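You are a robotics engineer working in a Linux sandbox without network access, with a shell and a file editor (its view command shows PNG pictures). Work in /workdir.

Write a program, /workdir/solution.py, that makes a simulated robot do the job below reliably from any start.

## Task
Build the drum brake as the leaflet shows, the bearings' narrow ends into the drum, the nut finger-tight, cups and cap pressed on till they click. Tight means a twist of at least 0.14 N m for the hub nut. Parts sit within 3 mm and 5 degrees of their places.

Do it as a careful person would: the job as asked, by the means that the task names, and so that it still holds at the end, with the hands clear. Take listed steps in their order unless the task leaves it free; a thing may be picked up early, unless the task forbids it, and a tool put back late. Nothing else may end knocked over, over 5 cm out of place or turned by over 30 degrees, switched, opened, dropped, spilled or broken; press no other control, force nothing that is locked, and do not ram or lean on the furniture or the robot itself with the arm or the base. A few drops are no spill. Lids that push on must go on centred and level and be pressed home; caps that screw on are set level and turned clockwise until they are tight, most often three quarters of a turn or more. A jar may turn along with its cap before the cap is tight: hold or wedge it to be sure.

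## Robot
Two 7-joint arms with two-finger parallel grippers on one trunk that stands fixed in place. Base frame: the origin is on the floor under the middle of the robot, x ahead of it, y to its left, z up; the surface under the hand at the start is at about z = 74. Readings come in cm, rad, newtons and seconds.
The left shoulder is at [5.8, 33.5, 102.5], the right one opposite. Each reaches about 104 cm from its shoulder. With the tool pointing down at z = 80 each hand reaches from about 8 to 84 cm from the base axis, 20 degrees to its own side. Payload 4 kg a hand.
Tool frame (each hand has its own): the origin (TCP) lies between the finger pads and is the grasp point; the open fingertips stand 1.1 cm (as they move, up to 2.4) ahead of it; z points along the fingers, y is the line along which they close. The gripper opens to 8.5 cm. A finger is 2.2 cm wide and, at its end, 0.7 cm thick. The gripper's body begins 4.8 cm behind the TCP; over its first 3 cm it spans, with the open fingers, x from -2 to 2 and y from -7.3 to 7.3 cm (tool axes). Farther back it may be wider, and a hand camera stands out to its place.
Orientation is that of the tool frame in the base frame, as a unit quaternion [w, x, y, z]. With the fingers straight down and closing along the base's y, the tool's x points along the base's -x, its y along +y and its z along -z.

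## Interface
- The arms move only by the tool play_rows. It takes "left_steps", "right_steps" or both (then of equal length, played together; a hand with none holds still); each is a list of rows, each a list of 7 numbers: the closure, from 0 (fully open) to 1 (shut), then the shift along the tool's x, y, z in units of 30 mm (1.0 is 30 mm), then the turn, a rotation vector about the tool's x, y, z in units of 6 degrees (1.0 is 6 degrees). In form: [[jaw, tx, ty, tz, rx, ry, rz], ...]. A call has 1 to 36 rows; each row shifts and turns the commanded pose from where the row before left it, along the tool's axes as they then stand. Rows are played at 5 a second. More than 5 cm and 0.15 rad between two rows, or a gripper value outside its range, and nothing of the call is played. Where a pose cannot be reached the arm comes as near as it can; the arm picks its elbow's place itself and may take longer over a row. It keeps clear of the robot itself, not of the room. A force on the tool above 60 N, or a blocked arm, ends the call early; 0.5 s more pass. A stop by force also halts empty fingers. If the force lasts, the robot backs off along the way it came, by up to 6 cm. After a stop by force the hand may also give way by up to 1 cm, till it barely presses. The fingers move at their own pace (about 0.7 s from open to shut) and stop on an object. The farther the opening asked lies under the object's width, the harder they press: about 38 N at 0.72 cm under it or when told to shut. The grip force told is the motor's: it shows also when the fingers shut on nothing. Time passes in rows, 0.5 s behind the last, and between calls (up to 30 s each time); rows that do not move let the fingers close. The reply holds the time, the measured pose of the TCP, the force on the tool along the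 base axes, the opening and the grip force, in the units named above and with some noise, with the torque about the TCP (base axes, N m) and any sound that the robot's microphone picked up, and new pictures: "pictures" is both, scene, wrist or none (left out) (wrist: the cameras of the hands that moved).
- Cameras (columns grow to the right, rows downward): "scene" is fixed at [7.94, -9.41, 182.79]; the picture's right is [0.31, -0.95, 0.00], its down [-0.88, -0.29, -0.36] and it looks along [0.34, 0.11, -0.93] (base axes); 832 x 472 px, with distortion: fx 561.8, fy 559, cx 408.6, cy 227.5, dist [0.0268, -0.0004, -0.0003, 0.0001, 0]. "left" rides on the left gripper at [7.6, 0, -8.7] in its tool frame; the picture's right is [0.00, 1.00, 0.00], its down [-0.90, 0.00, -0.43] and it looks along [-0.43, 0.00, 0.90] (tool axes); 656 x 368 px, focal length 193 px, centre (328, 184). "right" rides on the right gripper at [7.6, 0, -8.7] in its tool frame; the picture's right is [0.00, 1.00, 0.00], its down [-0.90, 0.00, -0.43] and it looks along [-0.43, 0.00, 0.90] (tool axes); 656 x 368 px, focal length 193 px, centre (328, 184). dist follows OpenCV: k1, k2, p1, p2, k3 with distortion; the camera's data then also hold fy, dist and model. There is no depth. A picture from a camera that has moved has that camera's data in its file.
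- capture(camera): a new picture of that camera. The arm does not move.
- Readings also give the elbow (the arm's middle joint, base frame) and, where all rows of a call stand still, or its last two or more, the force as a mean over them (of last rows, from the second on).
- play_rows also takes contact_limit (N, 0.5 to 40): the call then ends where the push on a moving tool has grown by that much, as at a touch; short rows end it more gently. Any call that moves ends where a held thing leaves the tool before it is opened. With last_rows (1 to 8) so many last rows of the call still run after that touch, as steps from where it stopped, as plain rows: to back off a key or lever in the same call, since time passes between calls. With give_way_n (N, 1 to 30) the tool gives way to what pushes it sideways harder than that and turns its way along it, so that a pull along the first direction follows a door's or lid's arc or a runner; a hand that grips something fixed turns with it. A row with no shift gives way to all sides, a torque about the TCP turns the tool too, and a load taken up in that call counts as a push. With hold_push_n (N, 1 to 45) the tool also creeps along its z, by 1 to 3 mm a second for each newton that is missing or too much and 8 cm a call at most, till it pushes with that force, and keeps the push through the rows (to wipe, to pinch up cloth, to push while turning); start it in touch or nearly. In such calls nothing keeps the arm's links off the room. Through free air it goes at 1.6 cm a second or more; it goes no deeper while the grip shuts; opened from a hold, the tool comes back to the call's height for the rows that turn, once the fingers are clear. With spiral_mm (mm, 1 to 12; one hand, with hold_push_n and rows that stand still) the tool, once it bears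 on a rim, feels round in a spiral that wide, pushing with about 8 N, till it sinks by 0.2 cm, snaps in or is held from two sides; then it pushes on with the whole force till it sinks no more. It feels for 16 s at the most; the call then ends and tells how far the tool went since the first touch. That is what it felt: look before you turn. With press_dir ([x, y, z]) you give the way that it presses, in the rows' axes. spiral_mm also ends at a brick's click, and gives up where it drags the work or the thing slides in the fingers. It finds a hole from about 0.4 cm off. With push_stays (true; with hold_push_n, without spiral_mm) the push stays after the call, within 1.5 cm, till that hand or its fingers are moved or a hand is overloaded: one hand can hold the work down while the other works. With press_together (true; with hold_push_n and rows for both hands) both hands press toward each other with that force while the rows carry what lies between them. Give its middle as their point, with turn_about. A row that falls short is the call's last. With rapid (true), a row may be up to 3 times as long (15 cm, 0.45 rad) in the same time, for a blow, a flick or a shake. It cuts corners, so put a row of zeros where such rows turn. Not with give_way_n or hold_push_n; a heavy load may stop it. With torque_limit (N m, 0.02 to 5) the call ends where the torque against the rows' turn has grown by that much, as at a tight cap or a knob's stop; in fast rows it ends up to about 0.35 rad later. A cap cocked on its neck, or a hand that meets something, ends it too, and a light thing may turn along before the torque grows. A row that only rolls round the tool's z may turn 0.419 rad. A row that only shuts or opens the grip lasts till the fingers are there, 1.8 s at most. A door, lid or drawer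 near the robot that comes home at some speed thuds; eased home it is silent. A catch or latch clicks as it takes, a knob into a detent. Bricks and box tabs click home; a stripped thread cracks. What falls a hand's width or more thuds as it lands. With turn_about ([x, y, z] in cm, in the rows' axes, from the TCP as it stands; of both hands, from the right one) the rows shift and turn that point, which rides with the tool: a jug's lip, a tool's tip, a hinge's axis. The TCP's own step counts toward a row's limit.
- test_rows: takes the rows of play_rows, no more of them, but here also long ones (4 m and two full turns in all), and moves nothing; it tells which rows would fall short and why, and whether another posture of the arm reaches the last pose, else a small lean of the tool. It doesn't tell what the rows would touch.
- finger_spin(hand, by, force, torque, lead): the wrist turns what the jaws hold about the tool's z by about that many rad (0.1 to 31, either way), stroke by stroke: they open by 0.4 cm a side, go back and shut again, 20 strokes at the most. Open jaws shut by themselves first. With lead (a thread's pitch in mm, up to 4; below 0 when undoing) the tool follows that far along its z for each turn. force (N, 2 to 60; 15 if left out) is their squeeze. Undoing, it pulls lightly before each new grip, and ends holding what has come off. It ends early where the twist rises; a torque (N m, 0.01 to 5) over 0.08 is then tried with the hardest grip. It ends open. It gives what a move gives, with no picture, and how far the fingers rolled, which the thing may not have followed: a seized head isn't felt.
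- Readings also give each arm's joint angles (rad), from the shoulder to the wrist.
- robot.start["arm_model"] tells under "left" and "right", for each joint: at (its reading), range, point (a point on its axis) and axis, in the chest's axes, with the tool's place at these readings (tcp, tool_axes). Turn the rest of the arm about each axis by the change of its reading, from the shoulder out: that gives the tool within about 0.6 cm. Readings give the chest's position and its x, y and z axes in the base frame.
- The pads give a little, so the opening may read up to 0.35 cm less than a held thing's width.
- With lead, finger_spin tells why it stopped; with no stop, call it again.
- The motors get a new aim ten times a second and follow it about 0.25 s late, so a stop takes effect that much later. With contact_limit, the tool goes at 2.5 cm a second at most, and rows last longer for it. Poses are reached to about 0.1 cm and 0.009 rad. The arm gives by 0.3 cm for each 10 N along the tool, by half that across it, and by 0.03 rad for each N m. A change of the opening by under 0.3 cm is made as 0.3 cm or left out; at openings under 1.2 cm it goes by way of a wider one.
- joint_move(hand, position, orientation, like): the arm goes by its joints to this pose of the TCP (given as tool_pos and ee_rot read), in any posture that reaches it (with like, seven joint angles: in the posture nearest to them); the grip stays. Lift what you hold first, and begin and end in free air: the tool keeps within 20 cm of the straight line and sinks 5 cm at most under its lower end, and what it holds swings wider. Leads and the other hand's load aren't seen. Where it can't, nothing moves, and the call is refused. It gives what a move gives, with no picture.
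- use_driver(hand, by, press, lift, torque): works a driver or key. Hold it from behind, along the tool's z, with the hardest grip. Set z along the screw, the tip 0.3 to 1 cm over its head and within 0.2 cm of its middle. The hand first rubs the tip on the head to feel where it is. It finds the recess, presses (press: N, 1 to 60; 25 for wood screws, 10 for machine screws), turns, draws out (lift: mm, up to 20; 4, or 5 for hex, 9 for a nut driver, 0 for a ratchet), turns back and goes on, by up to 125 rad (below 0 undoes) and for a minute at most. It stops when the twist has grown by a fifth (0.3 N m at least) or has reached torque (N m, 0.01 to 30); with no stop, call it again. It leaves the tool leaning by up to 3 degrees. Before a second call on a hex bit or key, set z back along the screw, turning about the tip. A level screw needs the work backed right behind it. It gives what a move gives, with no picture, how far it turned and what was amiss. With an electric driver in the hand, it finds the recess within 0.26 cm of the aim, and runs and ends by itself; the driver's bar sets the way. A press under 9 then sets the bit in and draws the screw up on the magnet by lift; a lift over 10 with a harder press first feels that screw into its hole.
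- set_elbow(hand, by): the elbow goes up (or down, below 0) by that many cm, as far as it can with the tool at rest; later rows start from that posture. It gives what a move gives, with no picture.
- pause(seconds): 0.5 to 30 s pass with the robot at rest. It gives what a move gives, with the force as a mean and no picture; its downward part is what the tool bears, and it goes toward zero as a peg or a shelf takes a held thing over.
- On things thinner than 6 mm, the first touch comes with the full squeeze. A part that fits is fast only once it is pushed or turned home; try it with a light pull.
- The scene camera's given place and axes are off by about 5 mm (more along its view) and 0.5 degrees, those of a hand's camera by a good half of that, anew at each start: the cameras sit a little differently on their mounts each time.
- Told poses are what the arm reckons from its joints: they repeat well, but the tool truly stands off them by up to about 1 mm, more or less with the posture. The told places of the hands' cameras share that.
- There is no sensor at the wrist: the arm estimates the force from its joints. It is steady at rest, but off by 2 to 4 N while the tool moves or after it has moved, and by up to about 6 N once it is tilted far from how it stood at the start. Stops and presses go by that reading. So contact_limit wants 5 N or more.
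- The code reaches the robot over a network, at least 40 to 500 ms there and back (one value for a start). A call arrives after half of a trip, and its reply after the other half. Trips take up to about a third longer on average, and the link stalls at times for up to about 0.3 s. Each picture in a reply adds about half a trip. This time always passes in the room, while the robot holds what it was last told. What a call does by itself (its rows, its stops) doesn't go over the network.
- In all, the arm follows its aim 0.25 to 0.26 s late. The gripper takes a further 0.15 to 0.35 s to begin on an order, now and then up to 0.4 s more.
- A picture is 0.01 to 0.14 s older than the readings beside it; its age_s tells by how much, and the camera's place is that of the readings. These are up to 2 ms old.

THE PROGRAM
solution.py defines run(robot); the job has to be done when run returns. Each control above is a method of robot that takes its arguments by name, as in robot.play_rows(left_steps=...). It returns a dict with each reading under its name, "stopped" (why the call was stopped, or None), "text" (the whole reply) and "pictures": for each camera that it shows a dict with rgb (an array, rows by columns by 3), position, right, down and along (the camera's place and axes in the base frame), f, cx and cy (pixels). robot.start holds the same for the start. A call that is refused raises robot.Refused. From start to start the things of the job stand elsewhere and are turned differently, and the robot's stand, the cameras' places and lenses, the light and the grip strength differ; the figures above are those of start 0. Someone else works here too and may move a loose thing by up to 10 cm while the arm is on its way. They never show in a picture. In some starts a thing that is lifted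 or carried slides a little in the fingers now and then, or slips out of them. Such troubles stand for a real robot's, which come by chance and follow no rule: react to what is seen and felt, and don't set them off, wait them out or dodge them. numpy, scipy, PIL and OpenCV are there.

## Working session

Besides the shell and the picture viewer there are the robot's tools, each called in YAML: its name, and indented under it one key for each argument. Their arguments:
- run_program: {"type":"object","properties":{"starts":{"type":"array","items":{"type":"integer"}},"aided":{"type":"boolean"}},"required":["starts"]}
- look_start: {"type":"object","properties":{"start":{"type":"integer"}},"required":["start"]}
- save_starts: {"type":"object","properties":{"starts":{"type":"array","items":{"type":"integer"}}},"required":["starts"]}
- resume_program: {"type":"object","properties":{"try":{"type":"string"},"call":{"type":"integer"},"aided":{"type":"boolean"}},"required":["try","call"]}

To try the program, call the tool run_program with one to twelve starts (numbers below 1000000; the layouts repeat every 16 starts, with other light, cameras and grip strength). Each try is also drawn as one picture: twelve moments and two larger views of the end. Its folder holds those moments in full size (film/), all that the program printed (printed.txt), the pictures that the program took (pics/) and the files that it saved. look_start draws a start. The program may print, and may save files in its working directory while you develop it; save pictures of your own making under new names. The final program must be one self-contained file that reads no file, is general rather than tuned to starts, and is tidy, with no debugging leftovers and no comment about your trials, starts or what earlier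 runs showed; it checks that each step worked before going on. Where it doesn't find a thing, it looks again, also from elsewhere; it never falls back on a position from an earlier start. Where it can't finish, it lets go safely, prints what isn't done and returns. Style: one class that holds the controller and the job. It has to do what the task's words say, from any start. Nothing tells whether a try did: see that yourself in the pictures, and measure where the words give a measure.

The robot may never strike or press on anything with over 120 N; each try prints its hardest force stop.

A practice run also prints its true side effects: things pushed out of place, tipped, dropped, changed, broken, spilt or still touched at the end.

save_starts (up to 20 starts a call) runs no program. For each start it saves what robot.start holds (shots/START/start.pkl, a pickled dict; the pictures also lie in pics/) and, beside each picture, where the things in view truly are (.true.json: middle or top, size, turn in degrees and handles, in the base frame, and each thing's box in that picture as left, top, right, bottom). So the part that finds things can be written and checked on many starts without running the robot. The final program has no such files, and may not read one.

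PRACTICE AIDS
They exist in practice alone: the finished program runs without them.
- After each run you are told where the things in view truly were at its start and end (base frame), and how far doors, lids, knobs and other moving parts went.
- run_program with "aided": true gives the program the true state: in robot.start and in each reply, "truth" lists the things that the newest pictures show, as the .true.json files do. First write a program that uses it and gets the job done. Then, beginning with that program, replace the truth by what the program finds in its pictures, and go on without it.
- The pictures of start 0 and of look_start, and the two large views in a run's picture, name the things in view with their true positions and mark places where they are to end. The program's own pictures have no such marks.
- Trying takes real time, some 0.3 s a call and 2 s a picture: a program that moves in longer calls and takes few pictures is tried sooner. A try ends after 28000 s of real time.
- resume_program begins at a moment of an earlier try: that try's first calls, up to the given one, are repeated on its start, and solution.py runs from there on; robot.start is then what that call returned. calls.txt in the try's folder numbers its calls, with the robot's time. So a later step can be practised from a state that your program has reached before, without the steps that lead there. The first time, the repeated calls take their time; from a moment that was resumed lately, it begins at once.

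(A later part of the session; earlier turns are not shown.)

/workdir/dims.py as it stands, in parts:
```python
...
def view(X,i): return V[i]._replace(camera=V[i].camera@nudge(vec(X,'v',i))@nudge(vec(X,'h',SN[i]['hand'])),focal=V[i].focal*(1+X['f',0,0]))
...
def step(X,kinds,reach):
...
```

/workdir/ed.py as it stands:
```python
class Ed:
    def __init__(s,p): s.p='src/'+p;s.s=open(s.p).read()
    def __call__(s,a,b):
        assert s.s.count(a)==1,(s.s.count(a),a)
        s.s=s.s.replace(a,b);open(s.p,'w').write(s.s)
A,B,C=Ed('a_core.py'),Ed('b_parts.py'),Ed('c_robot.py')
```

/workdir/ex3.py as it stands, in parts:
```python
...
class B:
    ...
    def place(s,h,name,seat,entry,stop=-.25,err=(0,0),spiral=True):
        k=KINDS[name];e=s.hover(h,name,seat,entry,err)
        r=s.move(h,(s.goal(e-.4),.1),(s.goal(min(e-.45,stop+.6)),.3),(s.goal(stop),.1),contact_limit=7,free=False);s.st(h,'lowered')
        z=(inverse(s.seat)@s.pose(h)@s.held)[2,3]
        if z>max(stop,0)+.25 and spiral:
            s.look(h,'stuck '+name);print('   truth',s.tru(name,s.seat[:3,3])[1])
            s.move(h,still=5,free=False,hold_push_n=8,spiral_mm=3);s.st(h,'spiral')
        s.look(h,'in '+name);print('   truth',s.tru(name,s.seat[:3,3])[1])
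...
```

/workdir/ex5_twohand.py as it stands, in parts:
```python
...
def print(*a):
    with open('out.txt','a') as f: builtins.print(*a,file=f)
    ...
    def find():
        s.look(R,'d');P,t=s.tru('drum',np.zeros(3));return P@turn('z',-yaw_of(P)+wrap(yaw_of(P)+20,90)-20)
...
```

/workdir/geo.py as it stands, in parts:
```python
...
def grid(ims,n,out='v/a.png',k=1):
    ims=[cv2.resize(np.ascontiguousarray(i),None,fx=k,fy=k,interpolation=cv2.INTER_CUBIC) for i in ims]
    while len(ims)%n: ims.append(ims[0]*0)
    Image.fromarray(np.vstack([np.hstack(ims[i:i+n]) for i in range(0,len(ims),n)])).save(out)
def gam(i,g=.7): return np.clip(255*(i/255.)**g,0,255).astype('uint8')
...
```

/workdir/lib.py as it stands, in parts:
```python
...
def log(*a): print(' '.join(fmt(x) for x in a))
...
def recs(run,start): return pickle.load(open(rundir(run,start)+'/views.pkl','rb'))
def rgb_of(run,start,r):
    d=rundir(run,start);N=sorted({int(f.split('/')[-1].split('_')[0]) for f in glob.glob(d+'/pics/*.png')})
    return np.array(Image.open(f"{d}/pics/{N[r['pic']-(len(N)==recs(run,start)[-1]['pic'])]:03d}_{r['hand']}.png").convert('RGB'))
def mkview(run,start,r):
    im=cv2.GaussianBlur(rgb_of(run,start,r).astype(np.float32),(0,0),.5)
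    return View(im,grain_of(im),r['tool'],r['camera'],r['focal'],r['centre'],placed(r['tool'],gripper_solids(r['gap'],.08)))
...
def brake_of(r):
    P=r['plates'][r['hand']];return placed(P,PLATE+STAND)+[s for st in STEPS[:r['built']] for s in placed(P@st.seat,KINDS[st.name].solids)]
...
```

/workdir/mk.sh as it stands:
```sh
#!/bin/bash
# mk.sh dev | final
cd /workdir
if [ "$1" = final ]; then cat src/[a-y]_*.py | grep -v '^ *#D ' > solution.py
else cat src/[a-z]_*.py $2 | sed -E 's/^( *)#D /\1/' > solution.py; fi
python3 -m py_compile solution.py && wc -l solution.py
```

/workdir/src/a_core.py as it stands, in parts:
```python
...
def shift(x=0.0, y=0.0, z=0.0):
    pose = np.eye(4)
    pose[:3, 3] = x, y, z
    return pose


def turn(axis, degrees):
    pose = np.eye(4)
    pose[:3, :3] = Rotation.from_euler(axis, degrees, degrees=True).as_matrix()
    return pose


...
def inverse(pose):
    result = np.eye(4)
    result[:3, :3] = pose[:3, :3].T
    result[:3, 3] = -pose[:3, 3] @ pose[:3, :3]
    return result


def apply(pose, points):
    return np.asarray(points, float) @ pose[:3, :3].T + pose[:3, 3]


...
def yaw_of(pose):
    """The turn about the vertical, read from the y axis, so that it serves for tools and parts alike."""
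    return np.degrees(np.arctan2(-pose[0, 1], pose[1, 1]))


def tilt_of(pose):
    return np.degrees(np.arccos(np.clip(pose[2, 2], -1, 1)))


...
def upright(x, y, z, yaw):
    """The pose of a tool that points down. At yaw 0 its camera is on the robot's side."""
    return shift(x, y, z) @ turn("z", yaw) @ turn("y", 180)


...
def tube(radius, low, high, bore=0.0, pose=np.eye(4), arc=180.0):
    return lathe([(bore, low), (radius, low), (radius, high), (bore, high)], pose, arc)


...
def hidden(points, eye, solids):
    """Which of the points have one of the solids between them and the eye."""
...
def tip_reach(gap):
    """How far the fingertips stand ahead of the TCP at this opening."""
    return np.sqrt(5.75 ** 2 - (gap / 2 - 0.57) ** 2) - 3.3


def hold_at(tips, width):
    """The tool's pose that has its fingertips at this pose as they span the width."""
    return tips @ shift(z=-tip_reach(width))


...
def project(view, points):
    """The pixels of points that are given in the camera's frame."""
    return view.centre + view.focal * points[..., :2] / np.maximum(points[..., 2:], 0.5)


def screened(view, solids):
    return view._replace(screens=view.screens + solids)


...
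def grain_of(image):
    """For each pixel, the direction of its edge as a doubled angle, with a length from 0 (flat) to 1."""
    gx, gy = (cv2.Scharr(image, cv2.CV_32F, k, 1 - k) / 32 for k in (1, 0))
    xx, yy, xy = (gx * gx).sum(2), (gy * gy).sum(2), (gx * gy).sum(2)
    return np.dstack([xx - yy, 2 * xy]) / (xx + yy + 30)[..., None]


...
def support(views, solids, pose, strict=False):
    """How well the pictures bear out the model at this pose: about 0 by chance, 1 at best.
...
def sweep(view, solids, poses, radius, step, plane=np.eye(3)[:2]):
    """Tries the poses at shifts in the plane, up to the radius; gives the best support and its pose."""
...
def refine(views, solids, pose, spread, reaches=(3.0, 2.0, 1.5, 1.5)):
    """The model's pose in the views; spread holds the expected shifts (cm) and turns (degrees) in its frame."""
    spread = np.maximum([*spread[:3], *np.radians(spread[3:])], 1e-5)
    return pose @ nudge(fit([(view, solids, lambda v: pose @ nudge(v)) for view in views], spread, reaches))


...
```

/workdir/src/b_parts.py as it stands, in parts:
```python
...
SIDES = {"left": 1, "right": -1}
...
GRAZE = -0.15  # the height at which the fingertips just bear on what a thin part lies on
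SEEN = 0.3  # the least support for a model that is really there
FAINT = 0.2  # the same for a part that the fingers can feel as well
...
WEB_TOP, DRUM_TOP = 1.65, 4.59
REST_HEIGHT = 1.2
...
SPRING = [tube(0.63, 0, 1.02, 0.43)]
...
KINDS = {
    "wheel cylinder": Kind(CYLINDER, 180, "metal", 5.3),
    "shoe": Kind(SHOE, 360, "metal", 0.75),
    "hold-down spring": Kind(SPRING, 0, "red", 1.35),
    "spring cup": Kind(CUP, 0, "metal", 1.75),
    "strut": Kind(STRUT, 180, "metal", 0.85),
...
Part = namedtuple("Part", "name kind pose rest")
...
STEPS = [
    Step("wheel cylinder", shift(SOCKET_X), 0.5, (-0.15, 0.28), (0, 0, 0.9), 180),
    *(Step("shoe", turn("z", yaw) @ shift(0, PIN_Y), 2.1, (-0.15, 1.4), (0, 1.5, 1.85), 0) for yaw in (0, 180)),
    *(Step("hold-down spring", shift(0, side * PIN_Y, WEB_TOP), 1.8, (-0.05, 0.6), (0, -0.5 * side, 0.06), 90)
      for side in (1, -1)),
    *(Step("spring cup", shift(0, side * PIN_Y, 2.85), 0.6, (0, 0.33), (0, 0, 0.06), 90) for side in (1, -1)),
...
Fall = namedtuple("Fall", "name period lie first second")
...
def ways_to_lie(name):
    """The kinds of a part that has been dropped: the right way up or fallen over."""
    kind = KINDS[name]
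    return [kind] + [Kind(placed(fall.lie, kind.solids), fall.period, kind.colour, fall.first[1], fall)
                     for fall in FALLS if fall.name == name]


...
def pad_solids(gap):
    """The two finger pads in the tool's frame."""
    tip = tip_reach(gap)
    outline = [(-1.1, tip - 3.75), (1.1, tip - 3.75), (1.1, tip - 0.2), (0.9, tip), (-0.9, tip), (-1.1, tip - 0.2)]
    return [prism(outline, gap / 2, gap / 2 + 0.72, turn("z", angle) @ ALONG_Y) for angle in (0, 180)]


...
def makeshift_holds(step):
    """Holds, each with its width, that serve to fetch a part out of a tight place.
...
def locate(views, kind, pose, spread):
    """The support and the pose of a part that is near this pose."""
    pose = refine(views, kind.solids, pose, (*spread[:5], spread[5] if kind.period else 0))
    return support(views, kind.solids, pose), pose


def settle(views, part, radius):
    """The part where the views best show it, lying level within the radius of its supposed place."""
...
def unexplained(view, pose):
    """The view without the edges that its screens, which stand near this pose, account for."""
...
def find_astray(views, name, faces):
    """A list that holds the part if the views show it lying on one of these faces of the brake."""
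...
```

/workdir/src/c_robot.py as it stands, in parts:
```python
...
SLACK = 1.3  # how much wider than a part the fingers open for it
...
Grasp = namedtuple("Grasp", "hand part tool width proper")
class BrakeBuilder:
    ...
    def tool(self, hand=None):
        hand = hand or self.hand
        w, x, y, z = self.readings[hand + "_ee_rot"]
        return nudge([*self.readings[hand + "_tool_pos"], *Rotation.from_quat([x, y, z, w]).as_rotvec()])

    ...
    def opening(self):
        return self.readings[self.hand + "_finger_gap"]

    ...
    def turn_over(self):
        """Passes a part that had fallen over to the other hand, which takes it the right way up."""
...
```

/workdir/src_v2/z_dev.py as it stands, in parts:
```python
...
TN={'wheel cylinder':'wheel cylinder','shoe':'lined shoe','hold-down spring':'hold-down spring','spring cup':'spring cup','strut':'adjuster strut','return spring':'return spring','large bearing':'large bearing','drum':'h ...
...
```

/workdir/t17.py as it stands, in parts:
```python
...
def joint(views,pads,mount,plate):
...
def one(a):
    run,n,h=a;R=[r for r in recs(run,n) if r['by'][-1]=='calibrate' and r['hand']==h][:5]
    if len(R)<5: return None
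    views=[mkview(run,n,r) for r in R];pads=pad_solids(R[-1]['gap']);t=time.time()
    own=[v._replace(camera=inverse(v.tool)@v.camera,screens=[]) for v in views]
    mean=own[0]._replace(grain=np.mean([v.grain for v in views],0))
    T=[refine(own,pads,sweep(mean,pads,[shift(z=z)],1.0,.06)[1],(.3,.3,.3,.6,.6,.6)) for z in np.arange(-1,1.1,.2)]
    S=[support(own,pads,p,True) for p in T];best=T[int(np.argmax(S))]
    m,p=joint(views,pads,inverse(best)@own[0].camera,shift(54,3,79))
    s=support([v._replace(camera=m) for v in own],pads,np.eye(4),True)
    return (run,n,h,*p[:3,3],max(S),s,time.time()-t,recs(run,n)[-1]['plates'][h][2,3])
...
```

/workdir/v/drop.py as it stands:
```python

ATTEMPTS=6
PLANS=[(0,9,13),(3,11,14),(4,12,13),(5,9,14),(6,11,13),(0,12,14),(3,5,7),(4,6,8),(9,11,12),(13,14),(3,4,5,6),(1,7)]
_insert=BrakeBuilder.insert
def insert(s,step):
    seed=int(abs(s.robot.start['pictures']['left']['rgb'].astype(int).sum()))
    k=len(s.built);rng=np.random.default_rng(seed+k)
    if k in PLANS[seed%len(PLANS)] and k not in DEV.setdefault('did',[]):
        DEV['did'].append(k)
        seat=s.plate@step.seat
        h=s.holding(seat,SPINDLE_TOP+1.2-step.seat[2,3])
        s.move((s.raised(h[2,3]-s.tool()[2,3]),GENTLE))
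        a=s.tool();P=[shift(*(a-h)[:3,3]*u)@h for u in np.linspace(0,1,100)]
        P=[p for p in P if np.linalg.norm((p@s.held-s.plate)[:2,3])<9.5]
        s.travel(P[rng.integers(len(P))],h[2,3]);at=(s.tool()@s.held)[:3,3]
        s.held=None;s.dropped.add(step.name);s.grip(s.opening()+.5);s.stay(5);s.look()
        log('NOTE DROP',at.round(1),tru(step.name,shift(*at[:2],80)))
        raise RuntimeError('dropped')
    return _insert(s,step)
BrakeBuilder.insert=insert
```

View /workdir/v/a.png

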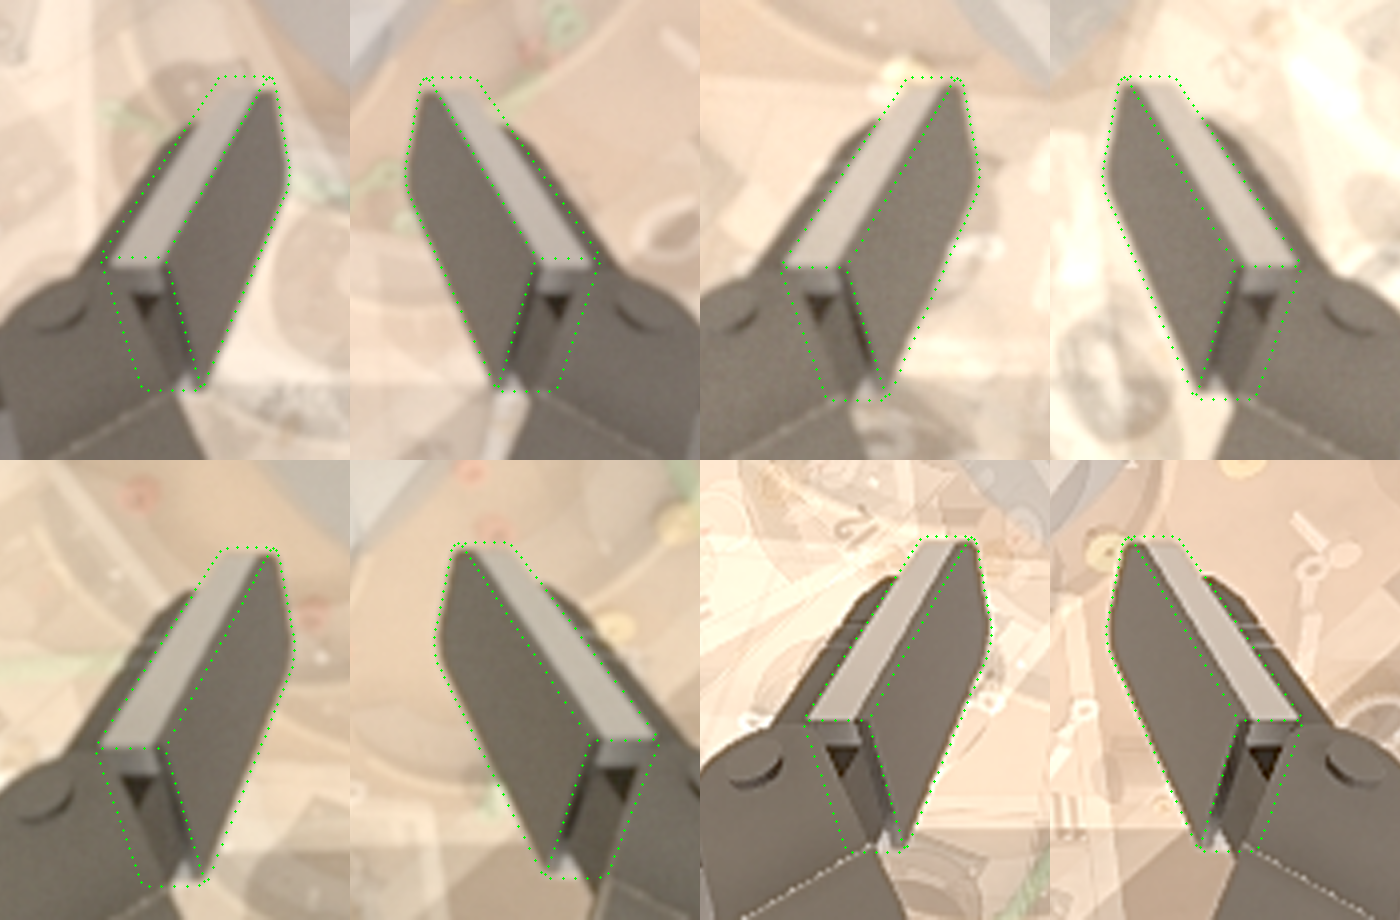

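```bash
cd /workdir && python3 - <<'E'
s=open('t17.py').read()
a=s.index("    mean=own[0]");b=s.index("J=[")
s=s[:a]+'''    im=np.mean([v.image for v in views],0).astype(np.float32);out=[]
    for var in range(3):
        g=np.mean([v.grain for v in views],0) if var==0 else grain_of(im/2) if var==1 else np.mean([grain_of(v.image/3) for v in views],0)
        mean=own[0]._replace(grain=g)
        best=sweep(mean,pads,[shift(z=z) for z in np.arange(-1.1,1.11,.1)],1.1,.05)[1]
        m,p=joint(views,pads,inverse(best)@own[0].camera,shift(54,3,79))
        out+=[p[2,3],np.abs(m[:3,3]-(inverse(best)@own[0].camera)[:3,3]).max()]
    return (run,n,h,*out,recs(run,n)[-1]['plates'][h][2,3])
'''+s[b:s.index('O.sort')]+'''for o in O:
    if np.abs(np.array(o[3::2])-79.02).max()>.1 or max(o[4::2])>.12 or o[1]==26: log(*o)
A=np.array([o[3:] for o in O]);print(A.mean(0),A.std(0)*10,A.min(0),A.max(0),sep='\\n')
'''
open('t17.py','w').write(s)
E
OMP_NUM_THREADS=1 timeout 570 python3 t17.py
```

```text
25 29 left 78.98 0.06 78.80 0.07 78.98 0.06 78.98
28 29 left 79.03 0.06 78.84 0.06 79.03 0.06 79.03
25 26 left 79.01 0.05 78.98 0.04 78.85 0.08 78.97
25 26 right 79.04 0.03 79.01 0.09 79.04 0.03 79.04
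28 25 right 79.14 0.08 79.14 0.08 79.14 0.08 79.14
28 26 left 79.01 0.06 78.97 0.05 78.84 0.09 78.97
28 26 right 79.03 0.03 79.01 0.07 79.03 0.03 79.04
25 30 left 79.03 0.05 79.03 0.17 79.03 0.05 79.03
25 18 right 79.00 0.05 78.82 0.06 78.97 0.10 79.00
25 19 left 79.01 0.05 78.81 0.08 79.01 0.05 79.01
33 51 left 78.99 0.03 78.99 0.22 78.99 0.03 78.99
35 62 left 78.89 0.09 78.89 0.09 78.89 0.09 78.89
35 59 left 78.95 0.05 78.95 0.05 78.95 0.05 78.73
35 63 left 78.91 0.03 78.91 0.03 78.91 0.03 78.91
[79.02  0.05 79.01  0.06 79.02  0.06 79.02]
[0.45 0.22 0.65 0.33 0.54 0.23 0.57]
[78.89  0.02 78.8   0.01 78.84  0.01 78.73]
[79.14  0.11 79.14  0.22 79.14  0.11 79.14]
```

```bash
cd /workdir && cp -r src src_v3 && python3 - <<'E'
from ed import *
C('''        pads, last = pad_solids(self.opening()), views[-1]
        trials = [shift(z=z) @ last.tool for z in np.arange(-0.9, 1, 0.15)]
        mount = inverse(sweep(last._replace(screens=[]), pads, trials, 1.0, 0.06)[1]) @ last.camera
''','''        pads = pad_solids(self.opening())
        mean = views[-1]._replace(grain=np.mean([view.grain for view in views], 0), screens=[])
        trials = [shift(z=z) @ mean.tool for z in np.linspace(-1.1, 1.1, 23)]
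        mount = inverse(sweep(mean, pads, trials, 1.1, 0.05)[1]) @ mean.camera
''')
# grasps
C('''            strain = max(across, 0) / 8 + max(abs(yaw) - 110, 0) / 10 + 8 * (1 + tool[2, 2])
''','''            if is_covered(tool, grasp.width + SLACK, obstacles):
                return np.inf
            strain = max(across, 0) / 8 + max(abs(yaw) - 110, 0) / 10 + 8 * (1 + tool[2, 2]) + 30 * abs(tool[2, 1])
''')
C('''            if kind.fall:
                holds = [hold_at(*kind.fall.first) @ turn("z", flip) for flip in (0, 180)]
            else:
                lowest = -REST_HEIGHT if part.rest and yaw % 180 == 90 else GRAZE
                holds = fitting_holds(step, hand, self.plate @ step.seat, lowest)
                makeshift += [Grasp(hand, alike, alike.pose @ hold, width, False)
                              for hold, width in makeshift_holds(step)]
            proper += [Grasp(hand, alike, alike.pose @ hold, kind.width, True) for hold in holds]
''','''            if kind.fall:
                holds = [hold_at(*kind.fall.first) @ turn("z", flip) for flip in (0, 180)]
            else:
                lowest = -REST_HEIGHT if part.rest and yaw % 180 == 90 else GRAZE
                holds = fitting_holds(step, hand, self.plate @ step.seat, lowest)
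            proper += [Grasp(hand, alike, alike.pose @ hold, kind.width, True) for hold in holds]
            makeshift += [Grasp(hand, alike, alike.pose @ hold, width, False)
                          for hold, width in makeshift_holds(step, kind)]
''')
B('''def makeshift_holds(step):''','''def makeshift_holds(step, kind):''')
B('''    kind, (_, y, z) = KINDS[step.name], step.tips
    tips = upright(0, y if kind.period else 0, max(z, GRAZE), step.yaw)
    pinches = [(tips, kind.width)]
    if step.name == "wheel cylinder":''','''    _, y, z = step.tips
    tips = upright(0, y if kind.period else 0, max(z, GRAZE), step.yaw)
    pinches = [(tips, kind.width)]
    if kind.fall:
        pinches = [kind.fall.first]
    elif step.name == "wheel cylinder":''')
B('''    ways = [shift(-0.7), shift(0.7), *(shift(-0.25) @ turn("y", lean) @ shift(0.9) for lean in (35, 55))]
''','''    ways = [shift(-0.25) @ turn("y", lean) @ shift(0.9) for lean in (35, 55)]
    ways += [shift(z=np.radians(x * lean - abs(lean))) @ turn("y", lean) @ shift(x)
             for lean, x in product((0, -12, 12), (0, -0.7, 0.7))]
''')
B('''def fitting_holds(''','''def is_covered(tool, gap, solids):
    """Whether one of the solids bars a fingertip's way to its place."""
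    tips = [(0, side * (gap / 2 + 0.35), tip_reach(gap) - 0.4) for side in (-1, 1)]
    return hidden(apply(tool, tips), apply(tool, (0, 0, -500)), solids).any()


def fitting_holds(''')
# small parts on their sides
B('''# second: the same in the part's own frame for the other hand, which takes it over the right way up.
''','''# second: the same in the part's own frame for the other hand, which takes it over; None if it is too small for two.
''')
B('''         (upright(0, 0, 1.9, 0), 5.45), (upright(0, 0, 1.6, 90), 5.45)),
''','''         (upright(0, 0, 1.9, 0), 5.45), (upright(0, 0, 1.6, 90), 5.45)),
    Fall("hold-down spring", 180, shift(-0.51, 0, 0.65) @ turn("y", 90), (upright(0, 0, 0.06, 0), 1.35), None),
    Fall("spring cup", 180, shift(-0.38, 0, 0.88) @ turn("y", 90), (upright(0, 0, 0.2, 0), 1.75), None),
    Fall("nut", 180, shift(-0.65, 0, 1.21) @ turn("y", 90) @ turn("z", 90), (upright(0, 0, 0.4, 0), 2.7), None),
''')
B('''    Fall("large bearing", 0, shift(z=1.4) @ turn("y", 180), (upright(0, 0, 0.1, 0), 4.5), (upright(0, 0, -0.4, 90), 4.5)),
''','''    Fall("large bearing", 0, shift(z=1.4) @ turn("y", 180),
         (upright(0, 0, 0.1, 0), 4.5), (upright(0, 0, -0.4, 90), 4.5)),
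''')
B('''    steps = int((10 if kind.period > 90 else period / 2) / step + 0.5)''','''    steps = int((10 if kind.period > 90 and size > 4 else period / 2) / step + 0.5)''')
C('''        if part.kind.fall:
            self.turn_over()
''','''        if part.kind.fall and part.kind.fall.second:
            self.turn_over()
        elif part.kind.fall:
            self.tip_up()
''')
C('''    def free_spot(self''','''    def tip_up(self):
        """Has a small part that lay on its side put down with a leaning tool, so that it settles on its face."""
        part, side = self.taken, SIDES[self.hand]
        middle = apply(self.held, (0, 0, part.kind.fall.lie[2, 3]))
        self.held = shift(*middle) @ inverse(upright(0, 0, 1.2, 0) @ turn("y", 55))
        self.taken = Part(part.name, KINDS[part.name], shift(45, 30 * side) @ turn("z", 110 * side), [])

    def free_spot(self''')
# tilted parts
B('''def settle_dropped(''','''def prop_up(views, part):
    """The part leaning on something, if the views bear that out much better than its lying level."""
    trials = [shift(z=0.4) @ part.pose @ turn("z", way) @ turn("x", 15) @ turn("z", -way) for way in range(0, 360, 60)]
    poses = [refine(views, part.kind.solids, pose, (0.5, 0.5, 0.7, 10, 10, 5 * bool(part.kind.period)), (6, 4, 3))
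             for pose in trials]
    score, pose = max((locate(views, part.kind, pose, (0.3, 0.3, 0.3, 6, 6, 3)) for pose in poses),
                      key=lambda find: find[0])
    better = score > max(support(views, part.kind.solids, part.pose), SEEN) + 0.12
    return part._replace(pose=pose) if better and tilt_of(pose) > 3 else part


def settle_dropped(''')
B('''            finds.append((support(views, kind.solids, part.pose), part))
    #D log("NOTE astray", [(round(score, 2), *part.pose[:3, 3].round(1)) for score, part in sorted(finds, key=lambda find: -find[0])[:3]])
    return [part for score, part in sorted(finds, key=lambda find: -find[0])[:1] if score > SEEN]
''','''    best = max((prop_up(views, part) for part in sorted(finds, key=score)[-5:]), key=score)
    #D log("NOTE astray", score(best), best.pose[:3, 3], "tilt", tilt_of(best.pose), "fall" * bool(best.kind.fall))
    return [best] if score(best) > SEEN else []
''')
B('''            part = settle(views[index:] + views[:index], part, 0.8)
''','''            finds.append(settle(views[index:] + views[:index], part, 0.8))
''')
B('''    views, finds = [unexplained(view, faces[0]) for view in views], []
''','''    def score(find):
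        return support(views, find.kind.solids, find.pose)

    views, finds = [unexplained(view, faces[0]) for view in views], []
''')
B('''            part = settle(near, Part(name, kind, pose, rest), 0.8)
''','''            part = settle(near, Part(name, kind, pose, rest), 0.8)
            if name in dropped and FAINT < support(near, kind.solids, part.pose) < 0.55:
                part = prop_up(near, part)
''')
E
cat > t16.py <<'E'
from lib import *
for n,c in((58,292),(59,588),(60,156),(61,153),(65,210),(74,259),(57,410),(57,497),(62,172)):
    R=[r for r in recs(35,n) if r['call']<=c][-3:]
    V=[screened(mkview(35,n,r),brake_of(r)) for r in R];P=R[0]['plates'][R[0]['hand']];b=R[0]['built']
    t=time.time();f=find_astray(V,STEPS[b].name,[P@shift(z=DRUM_TOP)] if b>10 else [P,P@shift(z=WEB_TOP)])
    print('  ',n,STEPS[b].name,round(time.time()-t),[(q['centre'],q['tilt']) for q in R[-1]['truth'] or [] if q['name']==TN[STEPS[b].name]])
E
python3 t16.py -D
```

```text
NOTE astray 0.53 [50.75 -1.86 81.60] tilt 22.00 
   58 large bearing 7 [([51.0, -1.9, 82.2], 21)]
NOTE astray 0.52 [56.14 -1.93 84.64] tilt 26.17 
   59 cap 22 [([55.5, -2.5, 86.4], 25)]
NOTE astray 0.44 [48.98 7.67 80.63] tilt 0.00 
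   60 hold-down spring 6 [([54.0, 9.9, 81.3], 0), ([49.1, 7.7, 81.4], 90)]
NOTE astray 0.60 [50.44 3.77 79.00] tilt 0.00 
   61 hold-down spring 5 [([31.6, 10.5, 74.5], 0), ([50.5, 3.9, 79.7], 90)]
NOTE astray 0.32 [56.47 7.03 78.98] tilt 0.00 fall
   65 spring cup 7 [([56.3, 7.0, 79.8], 90), ([37.3, 0.9, 74.4], 0)]
NOTE astray 0.55 [51.26 0.74 79.02] tilt 0.00 fall
   74 hold-down spring 6 [([53.9, 10.0, 81.3], 0), ([51.3, 0.8, 79.7], 90)]
NOTE astray 0.79 [51.89 -1.94 83.62] tilt 0.00 
   57 nut 12 [([51.9, -1.9, 84.2], 0)]
NOTE astray 0.64 [56.41 -4.07 83.62] tilt 0.00 
   57 cap 22 [([56.4, -4.1, 85.5], 0)]
NOTE astray 0.73 [56.48 1.89 79.06] tilt 0.00 
   62 hold-down spring 5 [([54.0, 9.9, 81.3], 0), ([56.6, 1.9, 79.6], 0)]
```

```bash
cd /workdir && cat > t19.py <<'E'
from lib import *
ims=[]
for n,c,p in((60,156,(49.1,7.7,81.4)),(61,153,(50.5,3.9,79.7)),(65,210,(56.3,7,79.8)),(74,259,(51.3,.8,79.7))):
    for r in [r for r in recs(35,n) if r['call']<=c][-3:]:
        v=mkview(35,n,r);x,y=project(v,apply(inverse(v.camera),p)).astype(int)
        ims.append(gam(rgb_of(35,n,r))[y-20:y+20,x-20:x+20])
grid(ims,6,k=5)
E
python3 t19.py
```

```text
(no output)
```

View /workdir/v/a.png

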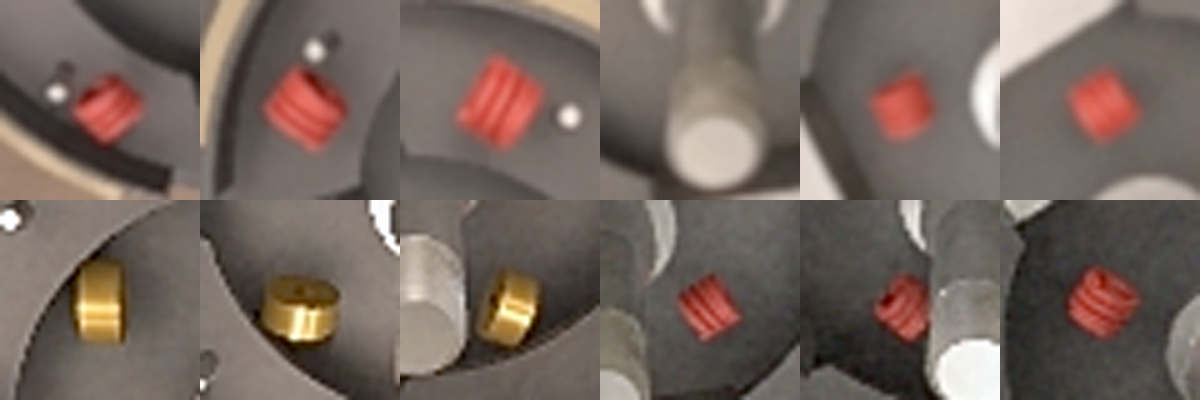

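```bash
cd /workdir && cat > t19.py <<'E'
from lib import *
K0=KINDS['hold-down spring']
for M in (SPRING,SPRING+[tube(0.631,0.34,0.68,0.62)],[tube(0.64,z,z+.34,0.43) for z in (0,.34,.68)]):
  KINDS['hold-down spring']=K0._replace(solids=M);print()
  for n,c,p in((60,156,(49.1,7.7,80.65)),(61,153,(50.5,3.9,79)),(74,259,(51.3,.8,79)),(62,172,(56.5,1.9,79.05)),(63,156,(53.2,-1.2,79)),(50,154,(52.1,-1.2,79.1))):
    V=[screened(mkview(35,n,r),brake_of(r)) for r in [r for r in recs(35,n) if r['call']<=c][-3:]][::-1];o=[]
    if n in(62,): V=V[1:]+V[:1]
    for k in ways_to_lie('hold-down spring'):
        q=settle(V,Part('hold-down spring',k,shift(*p),[]),.8)
        o+=[support(V,k.solids,q.pose),support(V,k.solids,q.pose,True),'|']
    log(n,*o,yaw_of(q.pose),[int(bool(settle_dropped(v,q,.5).kind.fall)) for v in V])
E
python3 t19.py
```

```text
60 0.49 0.22 | 0.61 0.43 | 28.40 [1 1 1]
61 0.60 0.27 | 0.54 0.40 | -82.91 [1 1 0]
74 0.44 0.24 | 0.57 0.44 | -67.32 [1 1 1]
62 0.80 0.62 | 0.48 0.28 | -16.47 [0 0 0]
63 0.69 0.47 | 0.36 0.17 | 52.45 [0 1 0]
50 0.37 0.21 | 0.39 0.22 | 16.88 [1 0 0]

60 0.51 0.25 | 0.37 0.27 | 15.81 [1 1 1]
61 0.65 0.34 | 0.26 0.09 | -15.82 [0 0 0]
74 0.50 0.26 | 0.31 0.23 | -66.88 [1 1 0]
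62 0.82 0.62 | 0.18 0.15 | 83.30 [0 0 0]
63 0.73 0.47 | 0.23 0.10 | -52.53 [0 0 0]
50 0.74 0.42 | 0.20 0.18 | -86.16 [0 0 0]

60 0.41 0.18 | 0.36 0.30 | 29.16 [0 0 1]
61 0.64 0.31 | 0.26 0.08 | -32.89 [0 0 0]
74 0.40 0.22 | 0.34 0.29 | -66.58 [0 0 0]
62 0.85 0.61 | 0.16 0.14 | -97.50 [0 0 0]
63 0.75 0.48 | 0.22 0.10 | -52.15 [0 0 0]
50 0.73 0.44 | 0.22 0.11 | -67.46 [0 0 0]
```

```bash
cd /workdir && python3 - <<'E'
from ed import *
B('''        return support(views, find.kind.solids, find.pose)
''','''        return support(views, find.kind.solids, find.pose, strict=True)
''')
B('''    return [best] if score(best) > SEEN else []''','''    return [best] if support(views, best.kind.solids, best.pose) > SEEN else []''')
E
python3 t16.py -D | grep NOTE; sed -i 's/^ATTEMPTS=6/ATTEMPTS=7/' v/drop.py; ./mk.sh dev v/drop.py
```

```text
NOTE astray 0.37 [50.74 -1.86 81.61] tilt 22.12 
NOTE astray 0.33 [56.14 -1.94 84.63] tilt 26.14 
NOTE astray 0.20 [48.98 7.67 80.63] tilt 0.00 
NOTE astray 0.27 [50.44 3.77 79.00] tilt 0.00 
NOTE astray 0.20 [56.47 7.03 78.98] tilt 0.00 fall
NOTE astray 0.43 [51.26 0.74 79.02] tilt 0.00 fall
NOTE astray 0.70 [51.89 -1.94 83.62] tilt 0.00 
NOTE astray 0.53 [56.41 -4.07 83.62] tilt 0.00 
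NOTE astray 0.57 [56.48 1.89 79.06] tilt 0.00 
1619 solution.py
```

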